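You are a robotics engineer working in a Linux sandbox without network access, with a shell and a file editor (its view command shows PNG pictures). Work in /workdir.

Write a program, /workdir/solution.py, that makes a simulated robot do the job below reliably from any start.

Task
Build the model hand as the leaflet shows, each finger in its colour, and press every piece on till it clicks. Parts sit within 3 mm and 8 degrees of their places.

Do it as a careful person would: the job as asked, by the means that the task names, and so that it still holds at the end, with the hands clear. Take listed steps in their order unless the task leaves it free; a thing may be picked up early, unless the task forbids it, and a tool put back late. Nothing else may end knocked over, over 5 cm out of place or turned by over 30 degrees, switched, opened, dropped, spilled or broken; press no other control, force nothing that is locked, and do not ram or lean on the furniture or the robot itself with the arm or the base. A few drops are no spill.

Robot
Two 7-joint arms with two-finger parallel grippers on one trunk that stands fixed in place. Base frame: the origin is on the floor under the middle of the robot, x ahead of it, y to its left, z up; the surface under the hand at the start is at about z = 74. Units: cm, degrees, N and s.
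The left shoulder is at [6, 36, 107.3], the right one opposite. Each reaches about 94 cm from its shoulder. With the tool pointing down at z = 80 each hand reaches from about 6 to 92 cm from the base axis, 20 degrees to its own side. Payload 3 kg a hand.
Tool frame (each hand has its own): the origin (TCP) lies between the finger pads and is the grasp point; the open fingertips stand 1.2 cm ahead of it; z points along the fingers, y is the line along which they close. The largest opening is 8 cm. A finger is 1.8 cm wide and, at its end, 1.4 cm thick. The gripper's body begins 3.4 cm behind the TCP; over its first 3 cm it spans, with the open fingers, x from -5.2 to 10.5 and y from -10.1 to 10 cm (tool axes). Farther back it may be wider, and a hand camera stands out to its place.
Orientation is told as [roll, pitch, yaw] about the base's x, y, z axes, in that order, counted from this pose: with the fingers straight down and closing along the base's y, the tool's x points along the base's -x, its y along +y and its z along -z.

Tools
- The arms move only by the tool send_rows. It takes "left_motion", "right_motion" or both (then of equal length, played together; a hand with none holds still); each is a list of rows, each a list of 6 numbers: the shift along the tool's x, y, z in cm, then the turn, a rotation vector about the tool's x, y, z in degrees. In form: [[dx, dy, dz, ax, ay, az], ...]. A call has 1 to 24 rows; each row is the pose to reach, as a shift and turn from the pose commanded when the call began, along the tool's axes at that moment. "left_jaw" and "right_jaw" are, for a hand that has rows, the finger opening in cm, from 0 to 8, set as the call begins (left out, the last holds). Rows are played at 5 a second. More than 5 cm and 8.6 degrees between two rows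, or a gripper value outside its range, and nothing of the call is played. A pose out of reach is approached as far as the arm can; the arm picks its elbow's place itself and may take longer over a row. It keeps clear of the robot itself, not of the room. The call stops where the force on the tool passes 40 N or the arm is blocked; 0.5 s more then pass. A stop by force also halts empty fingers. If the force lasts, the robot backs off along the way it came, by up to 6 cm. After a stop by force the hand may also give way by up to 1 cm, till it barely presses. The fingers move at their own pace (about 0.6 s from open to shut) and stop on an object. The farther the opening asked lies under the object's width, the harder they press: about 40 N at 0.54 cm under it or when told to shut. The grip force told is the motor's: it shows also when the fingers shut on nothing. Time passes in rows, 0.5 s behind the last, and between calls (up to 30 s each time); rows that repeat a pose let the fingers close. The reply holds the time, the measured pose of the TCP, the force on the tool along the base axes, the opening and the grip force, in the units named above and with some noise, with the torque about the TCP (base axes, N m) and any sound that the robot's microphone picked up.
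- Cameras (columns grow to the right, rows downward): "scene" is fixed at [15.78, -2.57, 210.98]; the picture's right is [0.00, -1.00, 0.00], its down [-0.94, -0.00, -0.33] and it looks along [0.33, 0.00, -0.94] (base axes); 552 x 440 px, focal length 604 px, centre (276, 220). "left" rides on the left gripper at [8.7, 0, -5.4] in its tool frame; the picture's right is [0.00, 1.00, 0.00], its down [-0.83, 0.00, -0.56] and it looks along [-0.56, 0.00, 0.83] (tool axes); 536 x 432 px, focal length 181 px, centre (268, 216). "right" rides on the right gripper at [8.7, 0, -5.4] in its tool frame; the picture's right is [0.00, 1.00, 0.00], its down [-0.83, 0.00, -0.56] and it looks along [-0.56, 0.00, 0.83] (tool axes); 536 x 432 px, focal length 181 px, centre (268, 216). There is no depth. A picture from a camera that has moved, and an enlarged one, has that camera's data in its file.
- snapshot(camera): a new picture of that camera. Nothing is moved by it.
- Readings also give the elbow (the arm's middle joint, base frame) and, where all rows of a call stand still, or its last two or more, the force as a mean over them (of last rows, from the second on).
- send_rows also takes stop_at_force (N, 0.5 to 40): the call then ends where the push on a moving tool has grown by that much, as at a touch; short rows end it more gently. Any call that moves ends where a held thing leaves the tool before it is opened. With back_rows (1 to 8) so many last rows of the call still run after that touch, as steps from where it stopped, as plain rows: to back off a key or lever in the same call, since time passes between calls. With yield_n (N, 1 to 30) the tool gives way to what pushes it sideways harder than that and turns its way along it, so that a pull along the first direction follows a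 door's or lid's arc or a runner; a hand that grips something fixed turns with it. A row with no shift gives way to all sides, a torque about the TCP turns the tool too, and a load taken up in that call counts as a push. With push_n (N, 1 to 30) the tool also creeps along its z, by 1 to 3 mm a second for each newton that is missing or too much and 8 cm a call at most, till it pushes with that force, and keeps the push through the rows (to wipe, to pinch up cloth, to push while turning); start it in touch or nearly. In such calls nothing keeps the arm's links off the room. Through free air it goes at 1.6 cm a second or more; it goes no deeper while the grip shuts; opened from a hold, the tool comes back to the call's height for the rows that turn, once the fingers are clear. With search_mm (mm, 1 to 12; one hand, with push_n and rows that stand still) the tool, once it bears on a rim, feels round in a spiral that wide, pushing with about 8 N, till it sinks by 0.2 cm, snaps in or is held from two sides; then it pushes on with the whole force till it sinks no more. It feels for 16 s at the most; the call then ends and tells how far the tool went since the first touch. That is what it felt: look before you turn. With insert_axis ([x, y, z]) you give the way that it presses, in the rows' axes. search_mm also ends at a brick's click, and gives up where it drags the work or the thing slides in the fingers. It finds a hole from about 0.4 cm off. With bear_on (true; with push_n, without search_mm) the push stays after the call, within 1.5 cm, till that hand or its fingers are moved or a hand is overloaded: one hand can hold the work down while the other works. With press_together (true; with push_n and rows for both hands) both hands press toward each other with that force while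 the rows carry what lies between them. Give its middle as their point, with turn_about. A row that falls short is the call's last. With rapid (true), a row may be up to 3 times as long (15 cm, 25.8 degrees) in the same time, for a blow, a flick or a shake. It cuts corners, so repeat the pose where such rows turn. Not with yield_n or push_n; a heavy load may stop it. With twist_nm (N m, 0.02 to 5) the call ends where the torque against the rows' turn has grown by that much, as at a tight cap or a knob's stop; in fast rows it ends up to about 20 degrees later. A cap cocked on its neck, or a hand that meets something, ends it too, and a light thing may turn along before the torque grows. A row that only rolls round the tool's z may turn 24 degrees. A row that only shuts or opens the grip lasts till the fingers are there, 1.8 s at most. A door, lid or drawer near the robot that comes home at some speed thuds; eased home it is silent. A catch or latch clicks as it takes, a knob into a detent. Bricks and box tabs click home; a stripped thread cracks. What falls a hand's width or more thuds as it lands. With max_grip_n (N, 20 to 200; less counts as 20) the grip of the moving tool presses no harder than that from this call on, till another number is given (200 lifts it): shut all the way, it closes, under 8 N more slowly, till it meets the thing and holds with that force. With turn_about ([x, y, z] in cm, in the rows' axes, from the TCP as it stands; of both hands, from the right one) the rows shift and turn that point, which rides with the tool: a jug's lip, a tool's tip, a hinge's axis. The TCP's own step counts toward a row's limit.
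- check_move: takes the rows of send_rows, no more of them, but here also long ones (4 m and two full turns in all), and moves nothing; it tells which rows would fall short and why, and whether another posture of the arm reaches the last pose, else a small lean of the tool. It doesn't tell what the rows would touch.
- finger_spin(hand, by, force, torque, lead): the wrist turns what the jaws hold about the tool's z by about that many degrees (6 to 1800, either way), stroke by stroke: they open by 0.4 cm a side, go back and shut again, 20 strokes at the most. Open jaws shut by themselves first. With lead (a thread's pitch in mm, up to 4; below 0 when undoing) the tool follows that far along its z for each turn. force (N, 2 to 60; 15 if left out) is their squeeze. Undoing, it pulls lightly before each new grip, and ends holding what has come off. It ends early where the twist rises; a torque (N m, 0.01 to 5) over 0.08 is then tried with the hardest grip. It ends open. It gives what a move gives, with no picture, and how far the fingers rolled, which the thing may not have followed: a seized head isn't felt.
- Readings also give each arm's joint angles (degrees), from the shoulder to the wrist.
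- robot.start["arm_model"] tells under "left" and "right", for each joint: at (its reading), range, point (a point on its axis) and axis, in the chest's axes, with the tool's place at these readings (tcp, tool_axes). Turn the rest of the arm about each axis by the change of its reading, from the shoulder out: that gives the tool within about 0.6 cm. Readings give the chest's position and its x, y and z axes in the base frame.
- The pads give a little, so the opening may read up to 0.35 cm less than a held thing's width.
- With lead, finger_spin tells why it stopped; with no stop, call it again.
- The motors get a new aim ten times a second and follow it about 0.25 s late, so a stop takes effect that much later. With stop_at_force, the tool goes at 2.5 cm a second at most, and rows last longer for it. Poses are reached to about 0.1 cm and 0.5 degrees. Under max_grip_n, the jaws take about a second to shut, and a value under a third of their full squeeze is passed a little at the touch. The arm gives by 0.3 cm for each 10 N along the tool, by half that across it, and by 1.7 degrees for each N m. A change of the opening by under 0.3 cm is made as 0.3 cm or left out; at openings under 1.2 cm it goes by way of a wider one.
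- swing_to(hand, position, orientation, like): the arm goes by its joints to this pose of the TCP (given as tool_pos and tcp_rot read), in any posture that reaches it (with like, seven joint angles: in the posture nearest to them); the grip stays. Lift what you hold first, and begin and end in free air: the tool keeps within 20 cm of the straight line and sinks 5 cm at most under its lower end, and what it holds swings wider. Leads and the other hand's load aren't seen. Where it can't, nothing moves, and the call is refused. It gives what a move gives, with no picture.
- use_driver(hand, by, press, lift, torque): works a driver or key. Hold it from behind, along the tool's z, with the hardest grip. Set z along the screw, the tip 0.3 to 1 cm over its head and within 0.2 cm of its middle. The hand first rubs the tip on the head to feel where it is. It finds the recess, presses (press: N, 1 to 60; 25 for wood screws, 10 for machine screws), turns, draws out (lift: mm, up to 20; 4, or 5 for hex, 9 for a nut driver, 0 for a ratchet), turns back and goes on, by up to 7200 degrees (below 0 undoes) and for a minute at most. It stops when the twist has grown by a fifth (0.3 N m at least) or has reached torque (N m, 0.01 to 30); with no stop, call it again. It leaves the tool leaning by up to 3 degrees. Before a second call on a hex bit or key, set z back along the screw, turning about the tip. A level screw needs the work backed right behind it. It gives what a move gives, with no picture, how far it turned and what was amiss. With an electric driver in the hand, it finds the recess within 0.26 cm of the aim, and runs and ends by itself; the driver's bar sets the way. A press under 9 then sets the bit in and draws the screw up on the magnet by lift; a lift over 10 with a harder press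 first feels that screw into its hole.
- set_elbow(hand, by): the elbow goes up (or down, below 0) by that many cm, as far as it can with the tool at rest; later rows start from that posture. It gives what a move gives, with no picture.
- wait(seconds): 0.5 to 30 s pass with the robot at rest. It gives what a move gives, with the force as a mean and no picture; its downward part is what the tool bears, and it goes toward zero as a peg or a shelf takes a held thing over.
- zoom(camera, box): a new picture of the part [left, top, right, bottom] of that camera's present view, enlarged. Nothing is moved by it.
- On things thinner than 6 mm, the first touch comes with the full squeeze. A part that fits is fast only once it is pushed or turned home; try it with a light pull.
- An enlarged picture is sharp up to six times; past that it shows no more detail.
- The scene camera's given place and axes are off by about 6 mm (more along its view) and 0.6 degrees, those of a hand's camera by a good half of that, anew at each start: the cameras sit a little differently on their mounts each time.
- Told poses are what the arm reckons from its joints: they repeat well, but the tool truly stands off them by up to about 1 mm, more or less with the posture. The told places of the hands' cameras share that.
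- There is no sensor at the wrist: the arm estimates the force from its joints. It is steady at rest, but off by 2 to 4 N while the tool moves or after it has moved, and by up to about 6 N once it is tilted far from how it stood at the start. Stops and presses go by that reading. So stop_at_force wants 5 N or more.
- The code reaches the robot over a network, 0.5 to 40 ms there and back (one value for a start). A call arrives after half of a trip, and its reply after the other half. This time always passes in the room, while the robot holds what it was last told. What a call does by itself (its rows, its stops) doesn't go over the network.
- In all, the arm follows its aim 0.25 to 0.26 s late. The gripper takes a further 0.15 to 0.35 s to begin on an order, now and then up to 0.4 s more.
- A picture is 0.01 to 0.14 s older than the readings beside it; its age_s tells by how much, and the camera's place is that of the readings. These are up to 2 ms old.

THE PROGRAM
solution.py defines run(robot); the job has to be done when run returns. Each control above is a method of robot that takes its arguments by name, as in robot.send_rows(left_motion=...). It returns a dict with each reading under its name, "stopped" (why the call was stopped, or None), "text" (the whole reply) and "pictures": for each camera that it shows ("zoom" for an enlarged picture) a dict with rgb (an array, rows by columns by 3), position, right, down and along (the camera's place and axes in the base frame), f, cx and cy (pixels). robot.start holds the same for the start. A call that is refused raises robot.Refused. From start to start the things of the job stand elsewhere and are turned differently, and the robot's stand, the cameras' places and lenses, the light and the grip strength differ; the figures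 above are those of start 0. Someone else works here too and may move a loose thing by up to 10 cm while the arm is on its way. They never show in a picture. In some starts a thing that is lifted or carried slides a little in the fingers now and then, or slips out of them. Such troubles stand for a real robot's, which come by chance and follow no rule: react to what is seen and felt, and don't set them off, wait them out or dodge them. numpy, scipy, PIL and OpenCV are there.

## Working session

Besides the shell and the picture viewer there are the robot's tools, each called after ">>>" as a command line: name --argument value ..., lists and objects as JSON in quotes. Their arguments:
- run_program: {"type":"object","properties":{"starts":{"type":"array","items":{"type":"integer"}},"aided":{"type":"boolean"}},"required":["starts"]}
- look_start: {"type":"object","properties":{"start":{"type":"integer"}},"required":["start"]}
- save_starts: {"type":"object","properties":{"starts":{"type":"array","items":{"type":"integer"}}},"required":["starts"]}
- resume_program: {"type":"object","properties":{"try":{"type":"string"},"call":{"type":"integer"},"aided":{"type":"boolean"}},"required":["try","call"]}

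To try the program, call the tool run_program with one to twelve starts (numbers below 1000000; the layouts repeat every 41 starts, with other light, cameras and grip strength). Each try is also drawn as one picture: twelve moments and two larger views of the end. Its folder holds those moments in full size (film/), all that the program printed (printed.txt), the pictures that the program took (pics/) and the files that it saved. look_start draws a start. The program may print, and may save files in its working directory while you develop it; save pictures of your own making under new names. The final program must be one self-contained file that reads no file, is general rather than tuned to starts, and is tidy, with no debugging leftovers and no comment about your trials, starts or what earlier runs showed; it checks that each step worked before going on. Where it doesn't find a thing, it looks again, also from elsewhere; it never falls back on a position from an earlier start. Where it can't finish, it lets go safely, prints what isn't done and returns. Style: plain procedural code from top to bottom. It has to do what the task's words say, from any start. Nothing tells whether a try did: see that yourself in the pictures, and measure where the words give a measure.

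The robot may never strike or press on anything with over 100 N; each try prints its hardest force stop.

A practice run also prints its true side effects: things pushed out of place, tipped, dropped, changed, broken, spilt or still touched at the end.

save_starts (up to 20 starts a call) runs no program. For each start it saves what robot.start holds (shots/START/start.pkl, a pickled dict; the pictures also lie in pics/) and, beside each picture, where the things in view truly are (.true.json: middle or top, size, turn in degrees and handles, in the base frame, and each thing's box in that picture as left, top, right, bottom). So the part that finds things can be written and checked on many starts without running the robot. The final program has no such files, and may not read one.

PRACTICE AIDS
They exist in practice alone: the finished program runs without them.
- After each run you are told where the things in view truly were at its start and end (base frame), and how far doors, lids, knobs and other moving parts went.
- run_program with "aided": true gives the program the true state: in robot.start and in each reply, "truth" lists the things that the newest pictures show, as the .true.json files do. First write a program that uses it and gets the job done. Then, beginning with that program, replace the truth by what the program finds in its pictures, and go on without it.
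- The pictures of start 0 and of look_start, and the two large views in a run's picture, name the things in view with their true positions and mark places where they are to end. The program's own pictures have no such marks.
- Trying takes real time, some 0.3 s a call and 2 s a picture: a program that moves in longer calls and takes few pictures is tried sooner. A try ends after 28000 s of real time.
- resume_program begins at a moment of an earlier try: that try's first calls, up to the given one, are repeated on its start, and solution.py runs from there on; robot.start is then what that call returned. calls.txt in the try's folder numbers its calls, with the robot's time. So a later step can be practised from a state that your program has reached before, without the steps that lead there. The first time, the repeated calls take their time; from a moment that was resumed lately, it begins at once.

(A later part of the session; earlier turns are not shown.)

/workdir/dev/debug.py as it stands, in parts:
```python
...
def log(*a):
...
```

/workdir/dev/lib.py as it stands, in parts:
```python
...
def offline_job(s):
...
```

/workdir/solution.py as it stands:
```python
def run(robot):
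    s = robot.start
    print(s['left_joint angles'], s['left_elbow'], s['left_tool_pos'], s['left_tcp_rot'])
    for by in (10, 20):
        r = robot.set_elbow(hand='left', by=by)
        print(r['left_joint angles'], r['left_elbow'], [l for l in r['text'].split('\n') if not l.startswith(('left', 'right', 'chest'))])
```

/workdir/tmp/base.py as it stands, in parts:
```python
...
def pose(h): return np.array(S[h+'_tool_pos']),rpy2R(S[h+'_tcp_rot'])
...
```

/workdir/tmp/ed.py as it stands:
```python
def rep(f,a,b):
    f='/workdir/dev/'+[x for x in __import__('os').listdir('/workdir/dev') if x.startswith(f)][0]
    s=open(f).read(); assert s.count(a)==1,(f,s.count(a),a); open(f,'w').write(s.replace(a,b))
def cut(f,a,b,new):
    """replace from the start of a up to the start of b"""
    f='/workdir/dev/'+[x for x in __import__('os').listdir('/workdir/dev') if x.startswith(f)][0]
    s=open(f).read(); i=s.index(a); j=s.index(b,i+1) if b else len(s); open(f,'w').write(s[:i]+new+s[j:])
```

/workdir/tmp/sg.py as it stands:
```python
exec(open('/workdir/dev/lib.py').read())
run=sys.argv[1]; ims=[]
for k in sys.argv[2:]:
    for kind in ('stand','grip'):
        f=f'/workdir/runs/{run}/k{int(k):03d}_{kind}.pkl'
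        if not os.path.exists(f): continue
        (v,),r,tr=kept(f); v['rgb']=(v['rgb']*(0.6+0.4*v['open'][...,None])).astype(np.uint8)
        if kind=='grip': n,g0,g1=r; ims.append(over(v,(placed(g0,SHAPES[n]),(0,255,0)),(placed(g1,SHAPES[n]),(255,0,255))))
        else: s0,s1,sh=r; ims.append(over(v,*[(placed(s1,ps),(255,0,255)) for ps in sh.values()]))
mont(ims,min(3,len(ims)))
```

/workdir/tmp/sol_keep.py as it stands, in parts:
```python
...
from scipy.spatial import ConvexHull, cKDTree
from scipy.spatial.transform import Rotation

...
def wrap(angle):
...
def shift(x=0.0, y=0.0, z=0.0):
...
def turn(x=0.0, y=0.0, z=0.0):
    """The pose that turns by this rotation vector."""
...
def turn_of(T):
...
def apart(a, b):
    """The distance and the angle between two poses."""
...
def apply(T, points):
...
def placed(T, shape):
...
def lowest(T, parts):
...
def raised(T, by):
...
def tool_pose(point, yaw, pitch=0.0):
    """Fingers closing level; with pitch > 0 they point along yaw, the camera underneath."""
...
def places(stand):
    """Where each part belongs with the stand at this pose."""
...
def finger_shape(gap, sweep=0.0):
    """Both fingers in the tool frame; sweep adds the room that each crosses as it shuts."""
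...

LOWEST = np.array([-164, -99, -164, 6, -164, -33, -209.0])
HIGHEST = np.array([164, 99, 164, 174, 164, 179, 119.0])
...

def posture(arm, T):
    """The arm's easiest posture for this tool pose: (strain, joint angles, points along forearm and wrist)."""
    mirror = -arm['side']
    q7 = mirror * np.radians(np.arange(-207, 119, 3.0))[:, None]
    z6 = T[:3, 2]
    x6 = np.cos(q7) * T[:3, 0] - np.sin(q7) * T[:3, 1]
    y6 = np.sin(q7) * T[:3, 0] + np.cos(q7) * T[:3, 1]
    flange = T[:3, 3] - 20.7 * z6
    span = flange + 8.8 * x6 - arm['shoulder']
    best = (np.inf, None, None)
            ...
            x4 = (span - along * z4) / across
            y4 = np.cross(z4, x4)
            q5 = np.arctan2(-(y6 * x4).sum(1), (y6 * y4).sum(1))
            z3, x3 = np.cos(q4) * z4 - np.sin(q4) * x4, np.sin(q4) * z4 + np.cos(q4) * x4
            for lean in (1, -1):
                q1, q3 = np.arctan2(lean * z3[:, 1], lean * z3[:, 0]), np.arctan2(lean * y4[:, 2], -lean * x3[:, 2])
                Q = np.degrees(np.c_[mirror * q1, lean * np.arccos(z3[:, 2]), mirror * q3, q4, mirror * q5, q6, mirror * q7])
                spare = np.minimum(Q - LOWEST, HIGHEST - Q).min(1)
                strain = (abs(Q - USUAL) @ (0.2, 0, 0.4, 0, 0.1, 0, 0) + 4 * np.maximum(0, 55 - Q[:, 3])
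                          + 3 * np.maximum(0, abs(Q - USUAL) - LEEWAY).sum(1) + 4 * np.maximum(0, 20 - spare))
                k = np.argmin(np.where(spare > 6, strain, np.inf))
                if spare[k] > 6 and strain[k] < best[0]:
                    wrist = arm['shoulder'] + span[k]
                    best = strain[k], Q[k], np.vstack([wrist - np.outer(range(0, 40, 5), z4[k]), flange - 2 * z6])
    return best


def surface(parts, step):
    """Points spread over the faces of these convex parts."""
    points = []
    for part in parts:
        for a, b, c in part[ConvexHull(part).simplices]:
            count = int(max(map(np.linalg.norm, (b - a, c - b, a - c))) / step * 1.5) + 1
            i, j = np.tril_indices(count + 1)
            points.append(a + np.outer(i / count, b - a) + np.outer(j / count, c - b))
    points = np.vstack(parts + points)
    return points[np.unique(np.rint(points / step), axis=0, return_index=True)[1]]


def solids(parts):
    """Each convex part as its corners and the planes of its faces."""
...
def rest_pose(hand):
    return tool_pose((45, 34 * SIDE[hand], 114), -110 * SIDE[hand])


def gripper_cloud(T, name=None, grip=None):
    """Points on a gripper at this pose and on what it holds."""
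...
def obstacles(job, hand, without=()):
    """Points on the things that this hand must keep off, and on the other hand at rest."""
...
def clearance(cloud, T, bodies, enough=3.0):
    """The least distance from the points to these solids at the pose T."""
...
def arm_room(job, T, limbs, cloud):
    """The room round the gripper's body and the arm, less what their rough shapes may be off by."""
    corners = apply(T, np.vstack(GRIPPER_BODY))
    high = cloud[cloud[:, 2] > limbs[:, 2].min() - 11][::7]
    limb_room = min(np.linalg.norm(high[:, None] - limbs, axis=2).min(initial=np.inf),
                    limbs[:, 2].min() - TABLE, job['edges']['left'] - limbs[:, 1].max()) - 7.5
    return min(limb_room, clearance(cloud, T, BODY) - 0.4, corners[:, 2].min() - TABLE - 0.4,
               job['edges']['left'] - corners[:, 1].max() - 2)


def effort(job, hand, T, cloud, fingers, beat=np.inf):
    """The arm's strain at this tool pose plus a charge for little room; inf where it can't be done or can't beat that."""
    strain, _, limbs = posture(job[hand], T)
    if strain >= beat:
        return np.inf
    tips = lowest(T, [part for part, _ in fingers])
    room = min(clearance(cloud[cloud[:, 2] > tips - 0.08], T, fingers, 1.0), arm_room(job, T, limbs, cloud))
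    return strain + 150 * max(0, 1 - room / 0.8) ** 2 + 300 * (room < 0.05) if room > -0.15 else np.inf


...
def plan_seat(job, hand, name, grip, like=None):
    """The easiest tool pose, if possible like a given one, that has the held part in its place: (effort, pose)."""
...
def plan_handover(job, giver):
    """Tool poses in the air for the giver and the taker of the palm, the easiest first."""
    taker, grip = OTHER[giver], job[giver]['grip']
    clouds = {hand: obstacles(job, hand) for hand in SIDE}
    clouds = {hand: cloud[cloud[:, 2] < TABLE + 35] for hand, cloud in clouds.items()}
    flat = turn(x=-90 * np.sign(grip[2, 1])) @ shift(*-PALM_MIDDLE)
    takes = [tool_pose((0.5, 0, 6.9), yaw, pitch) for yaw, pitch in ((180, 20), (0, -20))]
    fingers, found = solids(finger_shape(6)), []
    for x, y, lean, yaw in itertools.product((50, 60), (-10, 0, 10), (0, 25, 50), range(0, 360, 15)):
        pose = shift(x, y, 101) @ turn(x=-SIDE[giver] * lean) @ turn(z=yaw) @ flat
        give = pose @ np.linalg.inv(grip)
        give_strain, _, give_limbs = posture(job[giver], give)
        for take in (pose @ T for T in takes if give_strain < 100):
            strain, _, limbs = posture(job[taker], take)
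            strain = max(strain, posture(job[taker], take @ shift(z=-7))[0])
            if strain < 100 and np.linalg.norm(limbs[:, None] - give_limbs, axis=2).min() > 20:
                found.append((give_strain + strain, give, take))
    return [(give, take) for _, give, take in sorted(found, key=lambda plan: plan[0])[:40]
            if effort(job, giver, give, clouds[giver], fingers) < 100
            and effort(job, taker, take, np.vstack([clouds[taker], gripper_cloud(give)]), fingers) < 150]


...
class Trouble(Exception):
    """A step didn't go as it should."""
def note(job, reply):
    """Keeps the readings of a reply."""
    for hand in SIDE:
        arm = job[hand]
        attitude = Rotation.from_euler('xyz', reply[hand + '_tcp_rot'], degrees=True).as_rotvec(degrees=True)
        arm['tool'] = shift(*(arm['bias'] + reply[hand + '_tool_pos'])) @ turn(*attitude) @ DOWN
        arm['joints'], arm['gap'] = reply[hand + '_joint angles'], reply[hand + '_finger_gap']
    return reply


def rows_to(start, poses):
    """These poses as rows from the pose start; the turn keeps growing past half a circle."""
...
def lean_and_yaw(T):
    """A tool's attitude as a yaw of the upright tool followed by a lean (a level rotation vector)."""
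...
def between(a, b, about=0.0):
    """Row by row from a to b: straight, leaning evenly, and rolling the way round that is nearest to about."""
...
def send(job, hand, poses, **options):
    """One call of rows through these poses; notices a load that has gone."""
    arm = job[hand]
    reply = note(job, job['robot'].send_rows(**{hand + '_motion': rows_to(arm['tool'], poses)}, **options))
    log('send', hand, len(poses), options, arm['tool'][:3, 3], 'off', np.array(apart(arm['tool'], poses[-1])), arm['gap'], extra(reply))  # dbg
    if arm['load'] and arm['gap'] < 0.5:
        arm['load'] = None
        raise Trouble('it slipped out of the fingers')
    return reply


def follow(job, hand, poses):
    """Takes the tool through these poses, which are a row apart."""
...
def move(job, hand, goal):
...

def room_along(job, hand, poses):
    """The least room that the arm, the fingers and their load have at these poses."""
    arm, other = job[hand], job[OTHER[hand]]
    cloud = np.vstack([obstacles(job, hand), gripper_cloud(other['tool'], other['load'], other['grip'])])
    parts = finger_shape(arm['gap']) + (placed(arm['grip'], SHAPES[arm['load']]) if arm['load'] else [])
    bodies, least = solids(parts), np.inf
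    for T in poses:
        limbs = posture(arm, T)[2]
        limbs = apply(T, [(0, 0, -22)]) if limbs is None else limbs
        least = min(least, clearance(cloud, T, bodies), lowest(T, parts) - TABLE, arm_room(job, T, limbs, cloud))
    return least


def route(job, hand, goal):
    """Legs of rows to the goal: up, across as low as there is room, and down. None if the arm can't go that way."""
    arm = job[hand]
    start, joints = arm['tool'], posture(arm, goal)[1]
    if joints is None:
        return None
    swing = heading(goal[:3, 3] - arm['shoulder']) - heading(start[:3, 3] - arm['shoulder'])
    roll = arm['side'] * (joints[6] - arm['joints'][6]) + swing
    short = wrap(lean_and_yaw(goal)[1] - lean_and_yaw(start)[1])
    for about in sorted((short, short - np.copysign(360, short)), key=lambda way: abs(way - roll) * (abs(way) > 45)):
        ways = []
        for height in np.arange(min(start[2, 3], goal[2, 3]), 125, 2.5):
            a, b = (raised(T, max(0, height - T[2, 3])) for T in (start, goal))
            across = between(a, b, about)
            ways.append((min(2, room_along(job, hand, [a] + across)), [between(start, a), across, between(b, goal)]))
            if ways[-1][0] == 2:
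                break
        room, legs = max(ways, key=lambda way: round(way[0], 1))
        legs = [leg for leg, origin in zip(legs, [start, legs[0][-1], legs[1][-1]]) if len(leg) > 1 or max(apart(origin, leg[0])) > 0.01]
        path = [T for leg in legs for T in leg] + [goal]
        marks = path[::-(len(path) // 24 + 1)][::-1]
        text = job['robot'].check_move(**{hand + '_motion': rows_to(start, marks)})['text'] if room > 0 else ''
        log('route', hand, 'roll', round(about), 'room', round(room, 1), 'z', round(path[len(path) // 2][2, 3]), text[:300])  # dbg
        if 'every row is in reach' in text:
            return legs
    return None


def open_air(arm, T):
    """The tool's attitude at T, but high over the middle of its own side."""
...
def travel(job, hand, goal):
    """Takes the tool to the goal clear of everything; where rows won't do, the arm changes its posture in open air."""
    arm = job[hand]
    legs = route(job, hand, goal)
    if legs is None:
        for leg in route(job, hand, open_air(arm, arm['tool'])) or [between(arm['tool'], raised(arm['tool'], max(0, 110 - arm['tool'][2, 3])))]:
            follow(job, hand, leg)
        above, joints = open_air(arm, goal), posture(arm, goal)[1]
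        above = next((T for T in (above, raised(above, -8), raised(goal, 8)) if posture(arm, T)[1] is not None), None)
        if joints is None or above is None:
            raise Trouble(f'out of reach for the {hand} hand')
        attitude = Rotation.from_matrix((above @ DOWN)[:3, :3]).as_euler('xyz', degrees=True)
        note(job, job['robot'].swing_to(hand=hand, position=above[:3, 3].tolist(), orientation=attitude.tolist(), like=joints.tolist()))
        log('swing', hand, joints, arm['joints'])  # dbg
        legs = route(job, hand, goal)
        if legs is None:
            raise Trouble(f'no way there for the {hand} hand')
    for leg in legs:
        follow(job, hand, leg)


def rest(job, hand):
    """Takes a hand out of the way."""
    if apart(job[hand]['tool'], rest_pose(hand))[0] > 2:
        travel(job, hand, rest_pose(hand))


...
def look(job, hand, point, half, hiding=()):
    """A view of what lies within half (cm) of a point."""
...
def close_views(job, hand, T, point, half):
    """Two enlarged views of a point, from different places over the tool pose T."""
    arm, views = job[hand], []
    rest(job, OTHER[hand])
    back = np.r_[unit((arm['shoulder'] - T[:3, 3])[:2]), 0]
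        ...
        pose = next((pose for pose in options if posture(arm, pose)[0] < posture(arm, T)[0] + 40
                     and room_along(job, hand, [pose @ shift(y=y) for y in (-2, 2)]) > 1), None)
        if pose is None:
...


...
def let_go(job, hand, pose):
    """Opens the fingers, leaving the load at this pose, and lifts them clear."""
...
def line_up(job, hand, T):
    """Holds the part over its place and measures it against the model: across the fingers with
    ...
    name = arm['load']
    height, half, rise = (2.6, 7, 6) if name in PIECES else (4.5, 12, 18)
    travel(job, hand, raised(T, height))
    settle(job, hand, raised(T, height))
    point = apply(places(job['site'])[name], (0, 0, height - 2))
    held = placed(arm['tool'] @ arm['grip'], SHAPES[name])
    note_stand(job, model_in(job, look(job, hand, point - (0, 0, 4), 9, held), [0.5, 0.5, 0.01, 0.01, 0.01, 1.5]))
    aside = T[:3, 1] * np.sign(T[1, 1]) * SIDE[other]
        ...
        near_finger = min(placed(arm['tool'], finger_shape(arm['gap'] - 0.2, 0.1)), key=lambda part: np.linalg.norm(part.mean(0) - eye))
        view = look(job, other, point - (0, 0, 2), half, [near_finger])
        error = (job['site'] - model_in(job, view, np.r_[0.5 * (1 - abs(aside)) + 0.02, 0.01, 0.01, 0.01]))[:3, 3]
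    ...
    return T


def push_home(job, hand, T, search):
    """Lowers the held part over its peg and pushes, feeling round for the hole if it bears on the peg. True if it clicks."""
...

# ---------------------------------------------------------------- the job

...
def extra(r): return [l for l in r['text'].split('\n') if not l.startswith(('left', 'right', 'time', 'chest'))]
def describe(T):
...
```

View /workdir/tmp/a.png

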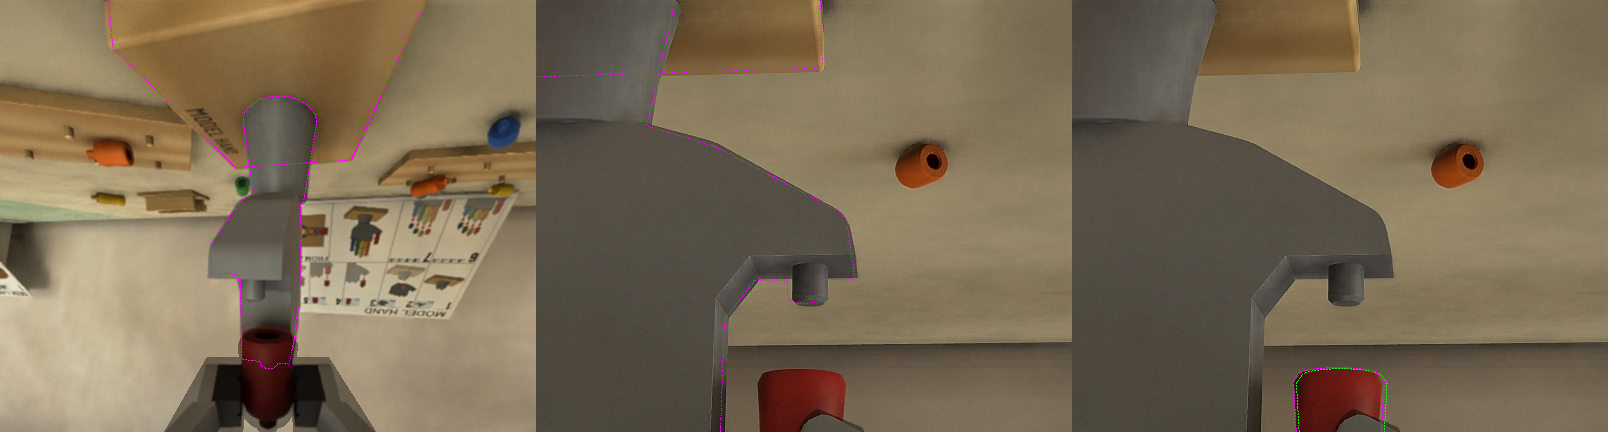

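```bash
cd /workdir; cat > tmp/e.py <<'E'
exec(open('/workdir/tmp/ed.py').read())
cut('p4','LOWEST =','NEVER =','''# The joint angles that the arms keep to; beyond them the shoulder twists and the elbow swings out.
LOWEST = np.array([-60, -93, -70, 12, -135, -15, -197.0])
HIGHEST = np.array([90, 93, 70, 168, 135, 173, 107.0])
USUAL = np.array([15, 0, 0, 90, 0, 70, -45.0])
''')
rep('p4','''def posture(arm, T):
    """The arm's easiest posture for this tool pose: (strain, joint angles, points along forearm and wrist)."""''','''def posture(arm, T, near=None):
    """The arm's easiest posture for this tool pose, maybe next to given joint angles: (strain, joint angles, points along the forearm)."""''')
cut('p4','                strain = (abs(Q - USUAL)','                    wrist =','''                strain = abs(Q - USUAL) @ (0.2, 0, 0.4, 0, 0.1, 0, 0) + 4 * np.maximum(0, 55 - Q[:, 3]) + 4 * np.maximum(0, 16 - spare)
                strain += 0 if near is None else 3 * np.maximum(0, abs(Q - near)[:, 6] - 30)
                k = np.argmin(np.where(spare > 0, strain, np.inf))
                if spare[k] > 0 and strain[k] < best[0]:
''')
cut('p5','def room_along(','def route(','''def room_along(job, hand, poses, joints=None):
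    """The least room that the arm, the fingers and their load have at these poses; none if the joints can't follow from where they are."""
    arm, other = job[hand], job[OTHER[hand]]
    cloud = np.vstack([obstacles(job, hand), gripper_cloud(other['tool'], other['load'], other['grip'])])
    parts = finger_shape(arm['gap']) + (placed(arm['grip'], SHAPES[arm['load']]) if arm['load'] else [])
    bodies, least = solids(parts), np.inf
    for T in poses:
        strain, joints, limbs = posture(arm, T, joints)
        if strain > 250:
            return -1.0
        least = min(least, clearance(cloud, T, bodies), lowest(T, parts) - TABLE, arm_room(job, T, limbs, cloud))
    return least


''')
rep('p5',"room_along(job, hand, [a] + across))","room_along(job, hand, [a] + across, arm['joints']))")
rep('p5',"arm['gap'], extra(reply))  # dbg","arm['gap'], np.array(arm['joints']).round().astype(int), extra(reply))  # dbg")
rep('p5','''    legs = route(job, hand, goal)
    if legs is None:
        for leg in route''','''    twisted = abs(arm['joints'][0] - USUAL[0]) > 80 or abs(arm['joints'][2]) > 75
    legs = None if twisted else route(job, hand, goal)
    if legs is None:
        for leg in (not twisted and route''')
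rep('p5',"(not twisted and route(job, hand, open_air(arm, arm['tool'])) or","(not twisted and route(job, hand, open_air(arm, arm['tool']))) or")
rep('p7',"    point = apply(places(job['site'])[name], (0, 0, height - 2))\n","    point = apply(places(job['site'])[name], (0, 0, 2.3))\n")
rep('p7',"look(job, hand, point - (0, 0, 4), 9, held)","look(job, hand, point - (0, 0, 5), 9, held)")
rep('p7',"look(job, other, point - (0, 0, 2), half, [near_finger])","look(job, other, point, half, [near_finger])")
rep('p7',"(2.6, 7, 6) if name in PIECES else (4.5, 12, 18)","(2.2, 7, 4) if name in PIECES else (4.0, 13, 16)")
cut('p7','def push_home(','# ---------------------------------------------------------------- the job','''def push_home(job, hand, T):
    """Lowers the held part over its peg, a little to one side after another while it bears on the peg's top, and pushes. True if it clicks."""
    arm = job[hand]
    clear = 1.15 if arm['load'] in PIECES else 1.75
    rings = [(0, 0)] + [(0.17, angle) for angle in (0, 180, 60, 240, 120, 300)] + [(0.31, angle) for angle in (30, 210, 150, 330, 90, 270)]
    for radius, angle in rings:
        seat = shift(*apply(turn(z=angle), (radius, 0, 0))) @ T
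        follow(job, hand, between(arm['tool'], raised(arm['tool'], max(0, T[2, 3] + clear - arm['tool'][2, 3]))) + [raised(seat, clear)] * 2)
        heard = send(job, hand, [raised(seat, height) for height in np.arange(clear - 0.2, -0.1, -0.2)], stop_at_force=12)['text']
        log('lowered', radius, angle, (arm['tool'] - T)[:3, 3])  # dbg
        if 'snap' in heard or arm['tool'][2, 3] < T[2, 3] + 0.4:
            break
    else:
        return False
    for force in (22, 30):
        if 'snap' not in heard:
            heard = send(job, hand, [arm['tool']] * 8, push_n=force, insert_axis=(-T[2, :3]).tolist())['text']
    log('pressed', arm['load'], describe(T), (arm['tool'] - T)[:3, 3], 'snap' in heard)  # dbg
    return 'snap' in heard


def press_on(job, hand):
    """Presses the held part into its place till it clicks; False if it can't be done with this grip."""
    arm = job[hand]
    name, T = arm['load'], None
    for _ in range(2):
        T = plan_seat(job, hand, name, arm['grip'], T)[1]
        if T is not None:
            T = line_up(job, hand, T)
        if T is None:
            return False
        if push_home(job, hand, T):
            job['built'].append(name)
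            let_go(job, hand, places(job['site'])[name])
            return True
        move(job, hand, raised(arm['tool'], 2))
    raise Trouble("it doesn't click home")


''')
E
python tmp/e.py; cat > tmp/lg.sh <<'E'
#!/bin/bash
# lg.sh run [from call] [to call] [width] : the log without plain sends and good routes
awk -v a=${2:-0} -v b=${3:-99999} '$1>=a && $1<=b' /workdir/runs/$1/log.txt | grep -v -E ' send [a-z]+ [0-9]+ \{[^p]*\} .*\(\)$' | grep -v 'room 2 z [0-9]* every row is in reach' | grep -v -E ' share |stop_at_force.* \(\)$' | sed -E 's/ +/ /g; s/\[ /[/g; s/ ?stopped in row ([0-9]+) \([a-z]+ hand\): the force on the tool changed.*/ touch\1/; s/; the commanded pose.*//' | cut -c1-${4:-250}
E
python dev/build.py PATIENCE=1 LAST=12 resume=runs/016_start8/c02.pkl; timeout 500 python tmp/pl.py 8 3
```

```text
resume at call 92
1621 lines
8 stand 3r site 18 [48. -4.] 0.2s palm 5 ('r', (-90, -1), np.float64(2.4)) 0.0s
   rk64l rt29l ok209r yk16r gk7r bk268r>37 om83r ym293l>18 gm212l>24 bm148l ot28r yt220r>30 gt19l bt6l
3 stand 3r site 38 [39.  0.] 0.1s palm 203 ('r', (62, 0), np.float64(2.3)) H40 [ 53.   1. 102.] 6 11 1.0s
   rk46r rt290l>44(3s) ok212l>30 yk215r>39 gk13l bk80r om53r ym18l gm18l ot75l yt17r gt22r bt12l
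```

>>> resume_program --try "016_start8" --call 92 --aided true

```text
start 8: the program crashed; ended at 139 s after 21 calls; force stops 0; side effects: model red0 is still touched; picture: runs/021_start8/film.png
truly, at the start (base frame, cm): wrist stand middle [62.7, -4.0, 77.8], turned 2.0 degrees; printed palm middle [73.1, -26.7, 79.3], turned -90.0 degrees; red knuckle joint middle [54.6, 20.6, 75.0], turned 81.0 degrees; red finger tip middle [55.3, 27.4, 74.9], turned 108.0 degrees; orange knuckle joint middle [66.8, 9.1, 75.8], turned -111.0 degrees; orange finger joint middle [50.0, -20.2, 75.8], turned -13.0 degrees; orange finger tip middle [37.3, 12.1, 74.8], turned 147.0 degrees; yellow knuckle joint middle [69.1, -38.5, 74.9], turned -61.0 degrees; yellow finger joint middle [77.1, 22.3, 74.9], turned -23.0 degrees; yellow finger tip middle [83.5, -28.6, 74.8], turned -14.0 degrees; green knuckle joint middle [66.7, -14.2, 74.9], turned 75.0 degrees; green finger joint middle [77.0, 11.9, 74.9], turned 109.0 degrees; green finger tip middle [71.0, 30.4, 74.8], turned 4.0 degrees; blue knuckle joint middle [85.3, -19.3, 74.9], turned 172.0 degrees; blue finger joint middle [54.8, 8.6, 74.8], turned -58.0 degrees; blue finger tip middle [66.3, 20.6, 75.6], turned 132.0 degrees
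truly, at the end (base frame, cm): wrist stand middle [47.8, -6.5, 77.8], turned 0.0 degrees; printed palm middle [46.1, -6.5, 85.0], turned 0.0 degrees; red knuckle joint middle [53.1, 21.1, 113.4], turned 80.0 degrees; red finger tip middle [55.3, 27.4, 74.9], turned 108.0 degrees; orange knuckle joint middle [66.8, 9.1, 75.8], turned -111.0 degrees; orange finger joint middle [50.0, -20.2, 75.8], turned -13.0 degrees; orange finger tip middle [37.3, 12.1, 74.8], turned 147.0 degrees; yellow knuckle joint middle [69.1, -38.5, 74.9], turned -61.0 degrees; yellow finger joint middle [77.1, 22.3, 74.9], turned -23.0 degrees; yellow finger tip middle [83.5, -28.6, 74.8], turned -14.0 degrees; green knuckle joint middle [66.7, -14.2, 74.9], turned 75.0 degrees; green finger joint middle [77.0, 11.9, 74.9], turned 109.0 degrees; green finger tip middle [71.0, 30.4, 74.8], turned 4.0 degrees; blue knuckle joint middle [85.3, -19.3, 74.9], turned 172.0 degrees; blue finger joint middle [54.8, 8.6, 74.8], turned -58.0 degrees; blue finger tip middle [66.3, 20.6, 75.6], turned 132.0 degrees
red knuckle: out of reach for the left hand
stopped at trouble
```

```bash
cd /workdir; cut -c1-220 runs/021_start8/log.txt | sed -E 's/ +/ /g'
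```

```text
92 t0 r1 plan (red knuckle) 70.41 (left (-9 -24) 3.60)
93 t0 r2 route right roll 110 room 2 z 105 every row is in reach
94 t116 r2 send right 2 {} [47.82 -6.41 94.32] off [0.05 0. ] 3.67 [ 73 6 -38 134 6 42 31] ()
95 t120 r5 send right 16 {} [ 44.92 -34.07 113.84] off [0.2 0.22] 3.67 [ 65 -50 -48 136 -35 84 -76] ()
96 t120 r6 route left roll 101 room 2 z 98 every row is in reach
97 t124 r10 send left 18 {} [55.25 24.41 87.04] off [0.09 0.16] 7.99 [ -5 24 19 117 -6 65 8] ()
98 t125 r10 send left 2 {} [55.26 24.39 84.73] off [0.12 0.03] 7.99 [ -5 26 18 117 -7 62 9] ()
100 t125 r12 route left roll 0 room 2 z 82 every row is in reach
101 t126 r13 send left 3 {} [54.49 19.49 81.57] off [0.05 0.09] 7.99 [ -2 32 21 115 -8 59 14] ()
102 t126 r14 share (0.95)
102 t126 r14 share ()
102 t126 r14 inspected (red knuckle) 1.00 [0.19 3.57] ((rk [54.51 20.65 75.1 ] 81 90 err [-0.09 0.05 0.1 ] 81.00 89))
102 t126 r15 plan (red knuckle) 70.39 (left (-9 -24) 3.60)
103 t129 r17 send left 1 {left_jaw:3.60} [54.5 19.52 81.58] off [0.03 0.1 ] 3.59 [ -2 32 21 115 -8 59 14] ()
104 t129 r18 route left roll 0 room 2 z 78 every row is in reach
105 t130 r19 send left 2 {} [54.84 20.52 80.61] off [0.11 0.29] 3.59 [ -3 33 20 115 -9 58 14] ()
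106 t131 r20 send left 2 {} [54.74 20.66 78.15] off [0.07 0.23] 3.59 [ -2 36 19 115 -10 56 14] ()
107 t132 r21 send left 2 {} [54.74 20.66 78.05] off [0.09 0.21] 3.59 [ -2 36 19 115 -10 56 14] ()
108 t132 r22 send left 2 {} [54.87 20.57 78.15] off [0.11 0.29] 3.59 [ -2 36 19 114 -10 56 14] ()
109 t134 r23 send left 1 {stop_at_force:12} [54.78 20.55 75.65] off [0.07 0.21] 3.59 [ -1 39 18 114 -11 54 15] ()
110 t135 r25 send left 1 {left_jaw:0.00} [54.78 20.55 75.65] off [0. 0.] 2.00 [ -1 39 18 114 -11 54 15] ()
110 t135 r25 picked (red knuckle) 0.07 2.00 2.20
111 t136 r26 send left 2 {} [54.8 20.61 78.59] off [0.09 0.1 ] 2.00 [ -2 35 19 115 -9 56 14] ()
112 t136 r27 route left roll 0 room 2 z 102 every row is in reach
113 t139 r31 send left 10 {} [ 53.42 21.08 114.05] off [0.31 0. ] 2.00 [ -5 5 22 100 2 99 8] ()
113 t139 r31 TROUBLE (red knuckle) out of reach for the left hand
113 t139 r31 travel:1067 < line_up:1386 < press_on:1436 < add_part:1494 < do_step:1517
```

```bash
cd /workdir; cat > tmp/t.py <<'E'
exec(open('/workdir/dev/lib.py').read())
job=offline_job(8)
S_=pickle.load(open('shots/8/start.pkl','rb')); print(S_['arm_model']['right'])
LINKS=[shift(),turn(x=-90),shift(y=-31.6)@turn(x=90),shift(8.25)@turn(x=90),shift(-8.25,38.4)@turn(x=-90),turn(x=90),shift(8.8)@turn(x=90)]
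def frames(arm,q):
    m=-arm['side']; T=shift(*arm['shoulder']); out=[]
    for L,a in zip(LINKS,np.array(q)*(m,1,m,-1,m,-1,m)+(0,0,0,0,0,180,0)):
        T=T@L@turn(z=a); out.append(T)
    return out,T@shift(z=20.7)
for h in SIDE:
    f,T=frames(job[h],S_[h+'_joint angles']); print(T,S_[h+'_tool_pos'],f[3][:3,3],S_[h+'_elbow'])
E
python tmp/t.py
```

```text
{'at': [16.0, -8.76, 5.73, 126.43, 1.01, 62.33, 21.2], 'range': [[-164.0, 164.0], [-99.0, 99.0], [-164.0, 164.0], [6.0, 174.0], [-164.0, 164.0], [-33.0, 179.0], [-209.0, 119.0]], 'point': [[6.0, -36.0, 0.0], [6.0, -36.0, 0.0], [1.37, -37.33, 31.23], [8.94, -34.3, 32.48], [44.16, -20.48, 21.93], [44.16, -20.48, 21.93], [52.36, -17.3, 11.23]], 'axis': [[0.0, 0.0, 1.0], [-0.2756, 0.9613, 0.0], [-0.1464, -0.042, 0.9883], [-0.3691, 0.9293, -0.0152], [0.8254, 0.3202, -0.4649], [-0.3615, 0.9324, 0.0004], [-0.0007, 0.0001, -1.0]], 'slides': [False, False, False, False, False, False, False], 'tcp': [52.35, -17.3, 1.23], 'tool_axes': [[-1.0, 0.0002, 0.0007], [0.0001, 1.0, 0.0001], [-0.0007, 0.0001, -1.0]]}
[[  1.     0.01  -0.    56.01]
 [  0.01  -1.     0.    35.25]
 [ -0.    -0.    -1.   106.02]
 [  0.     0.     0.     1.  ]] [56.05, 35.17, 106.06] [ 10.18  36.01 139.7 ] [10.21, 36.0, 139.69]
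[[  1.    -0.     0.    52.4 ]
 [ -0.    -1.     0.   -17.31]
 [  0.    -0.    -1.   108.6 ]
 [  0.     0.     0.     1.  ]] [52.36, -17.31, 108.52] [  8.94 -34.31 139.79] [8.9, -34.31, 139.8]
```

```bash
cd /workdir; cat > tmp/t.py <<'E'
exec(open('/workdir/dev/lib.py').read())
job=offline_job(8)
LINKS=[shift(),turn(x=-90),shift(y=-31.6)@turn(x=90),shift(8.25)@turn(x=90),shift(-8.25,38.4)@turn(x=-90),turn(x=90),shift(8.8)@turn(x=90)]
def frames(arm,q):
    m=-arm['side']; T=shift(*arm['shoulder']); out=[]; sg=np.array((m,1,m,-1,m,-1,m))
    for L,a in zip(LINKS,np.array(q)*sg+(0,0,0,0,0,180,180)):
        T=T@L@turn(z=a); out.append(T)
    return np.array(out),T@shift(z=20.7),sg
def track(arm,q,poses,W=np.ones(7),pull=0,home=None):
    q=np.array(q,float)
    for G in poses:
        for it in range(4):
            F,T,sg=frames(arm,q); ax=F[:,:3,2]*sg[:,None]
            J=np.r_[np.cross(ax,T[:3,3]-F[:,:3,3]).T/100,ax.T]
            e=np.r_[(G-T)[:3,3]/100,np.radians(turn_of(G@np.linalg.inv(T)))]
            Jp=(J*W).T@np.linalg.inv((J*W)@J.T+1e-5*np.eye(6))
            q+=np.degrees(Jp@e)*(0.5 if it<2 else 1)
            if pull and it==0: q+=pull*(np.eye(7)-Jp@J)@(home-q)
    return q
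arm=job['right']; q=[73,6,-38,134,6,42,31]; T=frames(arm,q)[1]; print(T[:3,3]); G=rest_pose('right')
for z in (105,114):
    a=raised(T,z-T[2,3]); P=between(T,a)+between(a,raised(G,z-114),110)+between(raised(G,z-114),G)
    for pull in (0,0.01,0.03): print(track(arm,q,P,pull=pull,home=np.array([16,-8.8,5.7,126,1,62,21])).round())
a=G.copy(); a[:3,3]=T[:3,3]; 
print('straight',track(arm,q,between(T,G,110)).round())
arm=job['left']; q=[-2,35,19,115,-9,56,14]; T=frames(arm,q)[1]; G=shift(-1.38,0.47,35.4)@T
print(track(arm,q,between(T,G)).round())
E
python tmp/t.py
```

```text
[47.7  -6.76 93.89]
[ 66. -50. -48. 136. -35.  84. -75.]
[ 60. -46. -44. 136. -30.  81. -79.]
[ 50. -40. -38. 137. -24.  77. -85.]
[ 72. -55. -50. 135. -39.  88. -71.]
[ 65. -49. -47. 136. -34.  84. -76.]
[ 53. -41. -40. 137. -26.  78. -84.]
straight [ 65. -49. -47. 136. -34.  83. -76.]
[ -7.   5.  24. 100.   2.  99.   9.]
```

```bash
cd /workdir; cat > tmp/e.py <<'E'
exec(open('/workdir/tmp/ed.py').read())
cut('p4','# The joint angles that','def surface(','''# The arm: from each joint's frame to the next, the joints' ranges, and the part of these that plans keep to.
LINKS = [shift(), turn(x=-90), shift(y=-31.6) @ turn(x=90), shift(8.25) @ turn(x=90),
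         shift(-8.25, 38.4) @ turn(x=-90), turn(x=90) @ turn(z=180), shift(8.8) @ turn(x=90) @ turn(z=180)]
RANGES = np.array([(-164, 164), (-99, 99), (-164, 164), (6, 174), (-164, 164), (-33, 179), (-209, 119)])
EASY = np.array([(-60, 90), (-93, 93), (-70, 70), (12, 168), (-135, 135), (-15, 173), (-197, 107)])
NEVER = (np.inf, None)
REGRIP = 200


def spare_of(joints, ranges):
    return np.minimum(joints - ranges[:, 0], ranges[:, 1] - joints).min(-1)


def strain_of(joints):
    """How awkward a posture is: twisted, stretched or near the end of a joint's range."""
    return (abs(joints - (15, 0, 0, 0, 0, 0, 0)) @ (0.2, 0, 0.4, 0, 0.1, 0, 0)
            + 4 * np.maximum(0, 55 - joints[..., 3]) + 4 * np.maximum(0, 16 - spare_of(joints, EASY)))


def forward(arm, joints):
    """The tool's pose at these joint angles, and each joint's place and axis."""
    T, points, axes = shift(*arm['shoulder']), [], []
    for link, angle, sign in zip(LINKS, joints, -np.array([arm['side'], -1, arm['side'], 1, arm['side'], 1, arm['side']])):
        T = T @ link @ turn(z=sign * angle)
        points.append(T[:3, 3])
        axes.append(sign * T[:3, 2])
    return T @ shift(z=20.7), np.array(points), np.array(axes)


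def track(arm, joints, poses):
    """The postures that rows through these poses lead to, as the arm moves its joints the least; they end where it can't follow."""
    postures = []
    for goal in poses:
        for share in (0.3, 0.5, 1, 1):
            T, points, axes = forward(arm, joints)
            J = np.c_[np.cross(axes, T[:3, 3] - points) / 100, axes]
            error = np.r_[np.degrees(goal - T)[:3, 3] / 100, turn_of(goal @ np.linalg.inv(T))]
            joints = joints + share * J @ np.linalg.solve(J.T @ J + 1e-5 * np.eye(6), error)
        if spare_of(joints, RANGES) < 3 or np.linalg.norm(error) > 0.5:
            break
        postures.append(joints)
    return postures


def posture(arm, T):
    """The arm's easiest posture for this tool pose: (strain, joint angles)."""
    mirror = -arm['side']
    q7 = mirror * np.radians(np.arange(*EASY[6], 3))[:, None]
    z6 = T[:3, 2]
    x6 = np.cos(q7) * T[:3, 0] - np.sin(q7) * T[:3, 1]
    y6 = np.sin(q7) * T[:3, 0] + np.cos(q7) * T[:3, 1]
    span = T[:3, 3] - 20.7 * z6 + 8.8 * x6 - arm['shoulder']
    found = []
    with np.errstate(invalid='ignore'):
        q4 = np.radians(26.76) + np.arccos(((span ** 2).sum(1, keepdims=True) - 32.66 ** 2 - 39.276 ** 2) / (2 * 32.66 * 39.276))
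        across = 8.25 * np.cos(q4) - 31.6 * np.sin(q4) - 8.25
        along = 8.25 * np.sin(q4) + 31.6 * np.cos(q4) + 38.4
        a, b = span @ z6[:, None], -(span * x6).sum(1, keepdims=True)
        for branch in (1, -1):
            q6 = (np.arctan2(b, a) + branch * np.arccos(along / np.hypot(a, b)) + np.pi / 2) % (2 * np.pi) - np.pi / 2
            z4 = np.cos(q6) * z6 - np.sin(q6) * x6
            x4 = (span - along * z4) / across
            y4 = np.cross(z4, x4)
            q5 = np.arctan2(-(y6 * x4).sum(1), (y6 * y4).sum(1))
            z3, x3 = np.cos(q4) * z4 - np.sin(q4) * x4, np.sin(q4) * z4 + np.cos(q4) * x4
            for lean in (1, -1):
                q1, q3 = np.arctan2(lean * z3[:, 1], lean * z3[:, 0]), np.arctan2(lean * y4[:, 2], -lean * x3[:, 2])
                found.append(np.c_[mirror * q1, lean * np.arccos(z3[:, 2]), mirror * q3, q4, mirror * q5, q6, mirror * q7])
        found = np.degrees(np.vstack(found))
        found = found[spare_of(found, EASY) > 0]
    return (strain_of(found).min(), found[strain_of(found).argmin()]) if len(found) else NEVER


def limbs_at(arm, joints):
    """Points along the forearm and on the wrist."""
    T, points, _ = forward(arm, joints)
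    return np.vstack([np.linspace(points[3], points[4], 9), apply(T, (0, 0, -22.7))])


''')
rep('p4',"tool_pose((45, 34 * SIDE[hand], 114), -110 * SIDE[hand])","tool_pose((54, 34 * SIDE[hand], 107), -110 * SIDE[hand])")
rep('p4',"job['edges']['left'] - limbs[:, 1].max()) - 7.5","job['edges']['left'] - limbs[:, 1].max() - 1) - 7.5")
rep('p4','''    strain, _, limbs = posture(job[hand], T)
    if strain >= beat:
        return np.inf
''','''    strain, joints = posture(job[hand], T)
    if strain >= beat or posture(job[hand], raised(T, 5))[1] is None:
        return np.inf
''')
rep('p4',"arm_room(job, T, limbs, cloud))\n    return strain +","arm_room(job, T, limbs_at(job[hand], joints), cloud))\n    return strain +")
rep('p4','''        give_strain, _, give_limbs = posture(job[giver], give)
''','''        give_strain, give_joints = posture(job[giver], give)
''')
rep('p4','''            strain, _, limbs = posture(job[taker], take)
            strain = max(strain, posture(job[taker], take @ shift(z=-7))[0])
            if strain < 100 and np.linalg.norm(limbs[:, None] - give_limbs, axis=2).min() > 20:
''','''            strain, joints = posture(job[taker], take)
            strain = max(strain, posture(job[taker], take @ shift(z=-7))[0])
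            if strain < 100 and cdist(limbs_at(job[taker], joints), limbs_at(job[giver], give_joints)).min() > 20:
''')
rep('p4',"np.linalg.norm(high[:, None] - limbs, axis=2).min(initial=np.inf)","cdist(high, limbs).min(initial=np.inf)")
rep('p1',"from scipy.spatial.transform","from scipy.spatial.distance import cdist\nfrom scipy.spatial.transform")
rep('p5',"reply[hand + '_joint angles'], reply","np.array(reply[hand + '_joint angles']), reply")
cut('p5','def room_along(','def rest(','''def room_along(job, hand, postures):
    """The least room that the arm, the fingers and their load have in these postures."""
    arm, other = job[hand], job[OTHER[hand]]
    cloud = np.vstack([obstacles(job, hand), gripper_cloud(other['tool'], other['load'], other['grip'])])
    parts = finger_shape(arm['gap']) + (placed(arm['grip'], SHAPES[arm['load']]) if arm['load'] else [])
    bodies, least = solids(parts), np.inf
    for joints in postures:
        T = forward(arm, joints)[0]
        least = min(least, clearance(cloud, T, bodies), lowest(T, parts) - TABLE, arm_room(job, T, limbs_at(arm, joints), cloud))
    return least


def route(job, hand, goal):
    """Legs of rows to the goal: up, across as low as there is room, and down. None if the arm can't go that way."""
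    arm = job[hand]
    start, easiest = arm['tool'], posture(arm, goal)[0]
    short = wrap(lean_and_yaw(goal)[1] - lean_and_yaw(start)[1])
    for roll in (short, short - np.copysign(360, short)):
        ways = [(0, None)]
        for height in np.arange(min(start[2, 3], goal[2, 3]), 125, 2.5):
            a, b = (raised(T, max(0, height - T[2, 3])) for T in (start, goal))
            up, across, down = between(start, a), between(a, b, roll), between(b, goal)
            postures = track(arm, arm['joints'], up + across + down)
            if len(postures) == len(up + across + down) and strain_of(postures[-1]) < easiest + 90:
                ways.append((min(2, round(room_along(job, hand, postures[len(up) - 1:-len(down)]), 1)), (up, across, down)))
            if ways[-1][0] == 2:
                break
        room, legs = max(ways, key=lambda way: way[0])
        log('route', hand, 'roll', round(roll), 'room', room, 'z', legs and round(legs[1][0][2, 3]), len(ways), postures and postures[-1].round().astype(int) if room < 2 else 'ok')  # dbg
        if legs:
            legs = [leg for leg, origin in zip(legs, [start, legs[0][-1], legs[1][-1]]) if len(leg) > 1 or max(apart(origin, leg[0])) > 0.01]
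            path = [T for leg in legs for T in leg] + [goal]
            marks = path[::-(len(path) // 24 + 1)][::-1]
            text = job['robot'].check_move(**{hand + '_motion': rows_to(start, marks)})['text']
            if 'every row is in reach' in text:
                return legs
            log('check_move', text)  # dbg
    return None


def way_out(arm, T, joints):
    """From the tool pose T, the poses and postures toward open air over the middle of the arm's side, as far as it can follow."""
    span = T[:2, 3] - arm['shoulder'][:2]
    x, y = arm['shoulder'][:2] + span * np.clip(np.linalg.norm(span), 48, 55) / np.linalg.norm(span)
    clear = raised(T, np.clip(104 - T[2, 3], 0, 10))
    poses = between(T, clear) + between(clear, shift(x - T[0, 3], np.clip(y, -24, 24) - T[1, 3], 112 - T[2, 3]) @ T)
    return list(zip(poses, track(arm, joints, poses)))


def swing(job, hand, goal):
    """Goes by the joints to open air over the goal, into the posture that suits the goal."""
    arm = job[hand]
    joints = posture(arm, goal)[1]
    if joints is None:
        raise Trouble(f'out of reach for the {hand} hand')
    leaving, coming = way_out(arm, arm['tool'], arm['joints']), way_out(arm, goal, joints)
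    while leaving and room_along(job, hand, [leaving[-1][1]]) < 1:
        leaving.pop()
    for leg in route(job, hand, leaving[-1][0]) or () if leaving else ():
        follow(job, hand, leg)
    for above, joints in coming[::-1]:
        if min(above[2, 3], arm['tool'][2, 3]) > 95 and room_along(job, hand, np.linspace(arm['joints'], joints, 16)[1:]) > 0.5:
            attitude = Rotation.from_matrix((above @ DOWN)[:3, :3]).as_euler('xyz', degrees=True)
            note(job, job['robot'].swing_to(hand=hand, position=above[:3, 3].tolist(), orientation=attitude.tolist(), like=joints.tolist()))
            log('swing', hand, above[:3, 3], joints.round(), arm['joints'].round())  # dbg
            return


def travel(job, hand, goal):
    """Takes the tool to the goal clear of everything; where rows won't do, the arm first changes its posture."""
    legs = route(job, hand, goal)
    for via in (goal, rest_pose(hand), goal):
        if legs is None:
            swing(job, hand, via)
            legs = route(job, hand, goal)
    if legs is None:
        raise Trouble(f'no way there for the {hand} hand')
    for leg in legs:
        follow(job, hand, leg)


''')
rep('p6','''                     and room_along(job, hand, [pose @ shift(y=y) for y in (-2, 2)]) > 1), None)''','''                     and room_along(job, hand, track(arm, posture(arm, pose)[1], [pose @ shift(y=y) for y in (-2, 0, 2)])) > 1), None)''')
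E
python tmp/e.py; sed -i "s/ | grep -v 'room 2 z \[0-9\]\* every row is in reach'/ | grep -v 'room 2 z [0-9]* [0-9]* ok'/" tmp/lg.sh; cat > tmp/t.py <<'E'
exec(open('/workdir/dev/lib.py').read())
job=offline_job(8)
S_=pickle.load(open('shots/8/start.pkl','rb'))
for h in SIDE:
    T,p,a=forward(job[h],S_[h+'_joint angles']); print(T.round(2).tolist(),S_[h+'_tool_pos']); print(posture(job[h],T)); print(posture(job[h],rest_pose(h)))
arm=job['right']; q=np.array([73,6,-38,134,6,42,31.]); T=forward(arm,q)[0]; G=tool_pose((45,-34,114),110)
t=time.time(); P=track(arm,q,between(T,G,110)); print(P[-1],len(P),time.time()-t)
arm=job['left']; q=np.array([-2,35,19,115,-9,56,14.]); T=forward(arm,q)[0]; G=shift(-1.38,0.47,35.4)@T
print(track(arm,q,between(T,G))[-1])
E
python tmp/t.py; timeout 500 python tmp/pl.py 8 3
```

```text
[[-1.0, -0.01, -0.0, 56.01], [-0.01, 1.0, 0.0, 35.25], [0.0, 0.0, -1.0, 106.02], [0.0, 0.0, 0.0, 1.0]] [56.05, 35.17, 106.06]
(np.float64(3.7846610968776573), array([ -0.72,  -7.29,   1.55, 128.7 ,   0.19,  58.7 ,   1.  ]))
(np.float64(3.2663626900360114), array([   6.01,  -11.3 ,   -3.47,  131.54,   -0.79,   59.76, -107.  ]))
[[-1.0, 0.0, 0.0, 52.4], [0.0, 1.0, 0.0, -17.31], [-0.0, 0.0, -1.0, 108.6], [0.0, 0.0, 0.0, 1.0]] [52.36, -17.31, 108.52]
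(np.float64(1.5795691399423337), array([ 22.26,  -8.74,  -0.31, 126.41,  -0.04,  62.29,  22.  ]))
(np.float64(3.2663626900360114), array([   6.01,  -11.3 ,   -3.47,  131.54,   -0.79,   59.76, -107.  ]))
[ 64.69 -49.07 -47.03 136.02 -33.81  83.46 -76.07] 15 0.014930248260498047
[ -6.54   4.88  23.7  100.42   1.96  98.88   8.7 ]
8 stand 3r site 17 [48. -4.] 0.2s palm 4 ('r', (-90, -1), np.float64(2.4)) 0.0s
   rk226l>71(5s) rt29l ok207r yk16r gk8r bk267r>36 om88r ym302l>22 gm213l>29 bm149l ot30r yt222r>32 gt19l bt6l
3 stand 2r site 38 [39.  0.] 0.1s palm 203 ('r', (62, 0), np.float64(2.3)) H38 [ 53.   1. 102.] 7 7 0.8s
   rk45r rt290l>45(3s) ok214l>31 yk216r>47 gk13l bk91r om52r ym16l gm18l ot74l yt18r gt20r bt13l
```

```bash
cd /workdir; cat > tmp/e.py <<'E'
exec(open('/workdir/tmp/ed.py').read())
rep('p5','''    for leg in route(job, hand, leaving[-1][0]) or () if leaving else ():
        follow(job, hand, leg)
''','''    legs = leaving and route(job, hand, leaving[-1][0])
    for leg in legs or [between(arm['tool'], raised(arm['tool'], max(0, 100 - arm['tool'][2, 3])))]:
        follow(job, hand, leg)
''')
rep('p4','''    postures = []
    for goal in poses:''','''    postures, least = [], min(3, spare_of(joints, RANGES) - 0.5)
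    for goal in poses:''')
rep('p4',"spare_of(joints, RANGES) < 3 or","spare_of(joints, RANGES) < least or")
E
python tmp/e.py; python dev/build.py PATIENCE=1 LAST=12 resume=runs/016_start8/c02.pkl
```

```text
resume at call 92
1669 lines
```

>>> resume_program --try "016_start8" --call 92 --aided true

```text
start 8: the program crashed; ended at 150 s after 29 calls; force stops 0; side effects: model red0 is still touched; picture: runs/022_start8/film.png
truly, at the start (base frame, cm): wrist stand middle [62.7, -4.0, 77.8], turned 2.0 degrees; printed palm middle [73.1, -26.7, 79.3], turned -90.0 degrees; red knuckle joint middle [54.6, 20.6, 75.0], turned 81.0 degrees; red finger tip middle [55.3, 27.4, 74.9], turned 108.0 degrees; orange knuckle joint middle [66.8, 9.1, 75.8], turned -111.0 degrees; orange finger joint middle [50.0, -20.2, 75.8], turned -13.0 degrees; orange finger tip middle [37.3, 12.1, 74.8], turned 147.0 degrees; yellow knuckle joint middle [69.1, -38.5, 74.9], turned -61.0 degrees; yellow finger joint middle [77.1, 22.3, 74.9], turned -23.0 degrees; yellow finger tip middle [83.5, -28.6, 74.8], turned -14.0 degrees; green knuckle joint middle [66.7, -14.2, 74.9], turned 75.0 degrees; green finger joint middle [77.0, 11.9, 74.9], turned 109.0 degrees; green finger tip middle [71.0, 30.4, 74.8], turned 4.0 degrees; blue knuckle joint middle [85.3, -19.3, 74.9], turned 172.0 degrees; blue finger joint middle [54.8, 8.6, 74.8], turned -58.0 degrees; blue finger tip middle [66.3, 20.6, 75.6], turned 132.0 degrees
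truly, at the end (base frame, cm): wrist stand middle [47.8, -6.5, 77.8], turned 0.0 degrees; printed palm middle [46.1, -6.5, 85.0], turned 0.0 degrees; red knuckle joint middle [41.4, -6.0, 88.3], turned 92.0 degrees; red finger tip middle [55.3, 27.4, 74.9], turned 108.0 degrees; orange knuckle joint middle [66.8, 9.1, 75.8], turned -111.0 degrees; orange finger joint middle [50.0, -20.2, 75.8], turned -13.0 degrees; orange finger tip middle [37.3, 12.1, 74.8], turned 147.0 degrees; yellow knuckle joint middle [69.1, -38.5, 74.9], turned -61.0 degrees; yellow finger joint middle [77.1, 22.3, 74.9], turned -23.0 degrees; yellow finger tip middle [83.5, -28.6, 74.8], turned -14.0 degrees; green knuckle joint middle [66.7, -14.2, 74.9], turned 75.0 degrees; green finger joint middle [77.0, 11.9, 74.9], turned 109.0 degrees; green finger tip middle [71.0, 30.4, 74.8], turned 4.0 degrees; blue knuckle joint middle [85.3, -19.3, 74.9], turned 172.0 degrees; blue finger joint middle [54.8, 8.6, 74.8], turned -58.0 degrees; blue finger tip middle [66.3, 20.6, 75.6], turned 132.0 degrees
red knuckle: the stand has moved
stopped at trouble
```

```bash
cd /workdir; bash tmp/lg.sh 022_start8; python tmp/sg.py 022_start8 $(ls runs/022_start8/k*stand.pkl | sed -E 's/.*k0*([0-9]+)_.*/\1/')
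```

```text
92 t0 r1 plan (red knuckle) 108.50 (left (171 20) 3.60)
101 t126 r17 inspected (red knuckle) 1.00 [0.28 10.04] ((rk [54.16 20.69 75.1 ] 81 90 err [-0.44 0.09 0.1 ] 81.00 89))
101 t126 r18 plan (red knuckle) 129.42 (left (171 20) 3.58)
108 t134 r26 picked (red knuckle) 0.06 2.00 2.18
114 t141 r40 stand 0.35 [-0.3 -0.47 0. ] -0.53 ((stand [47.62 -6.48 77.8 ] 0 0 err [-0.18 0.02 -0. ] 0.00 0))
115 t143 r43 route right roll -12 room 0 z None 1 [89 -27 -83 158 2 26 -94]
115 t143 r44 route right roll 348 room 0 z None 1 [94 -59 -54 113 -37 99 -201]
118 t148 r52 swing right [51.35 -20.25 112. ] [-12. -15. 20. 129. 35. 70. -105.] [-11. -15. 19. 129. 35. 70. -104.]
121 t150 r58 stand 0.15 [0.18 0. -0.03] -0.00 ((stand [47.8 -6.48 77.77] 0 0 err [-0. 0.02 -0.03] 0.00 0))
121 t150 r58 TROUBLE (red knuckle) the stand has moved
121 t150 r58 model_in:1424 < line_up:1446 < press_on:1484 < add_part:1542 < do_step:1565
```

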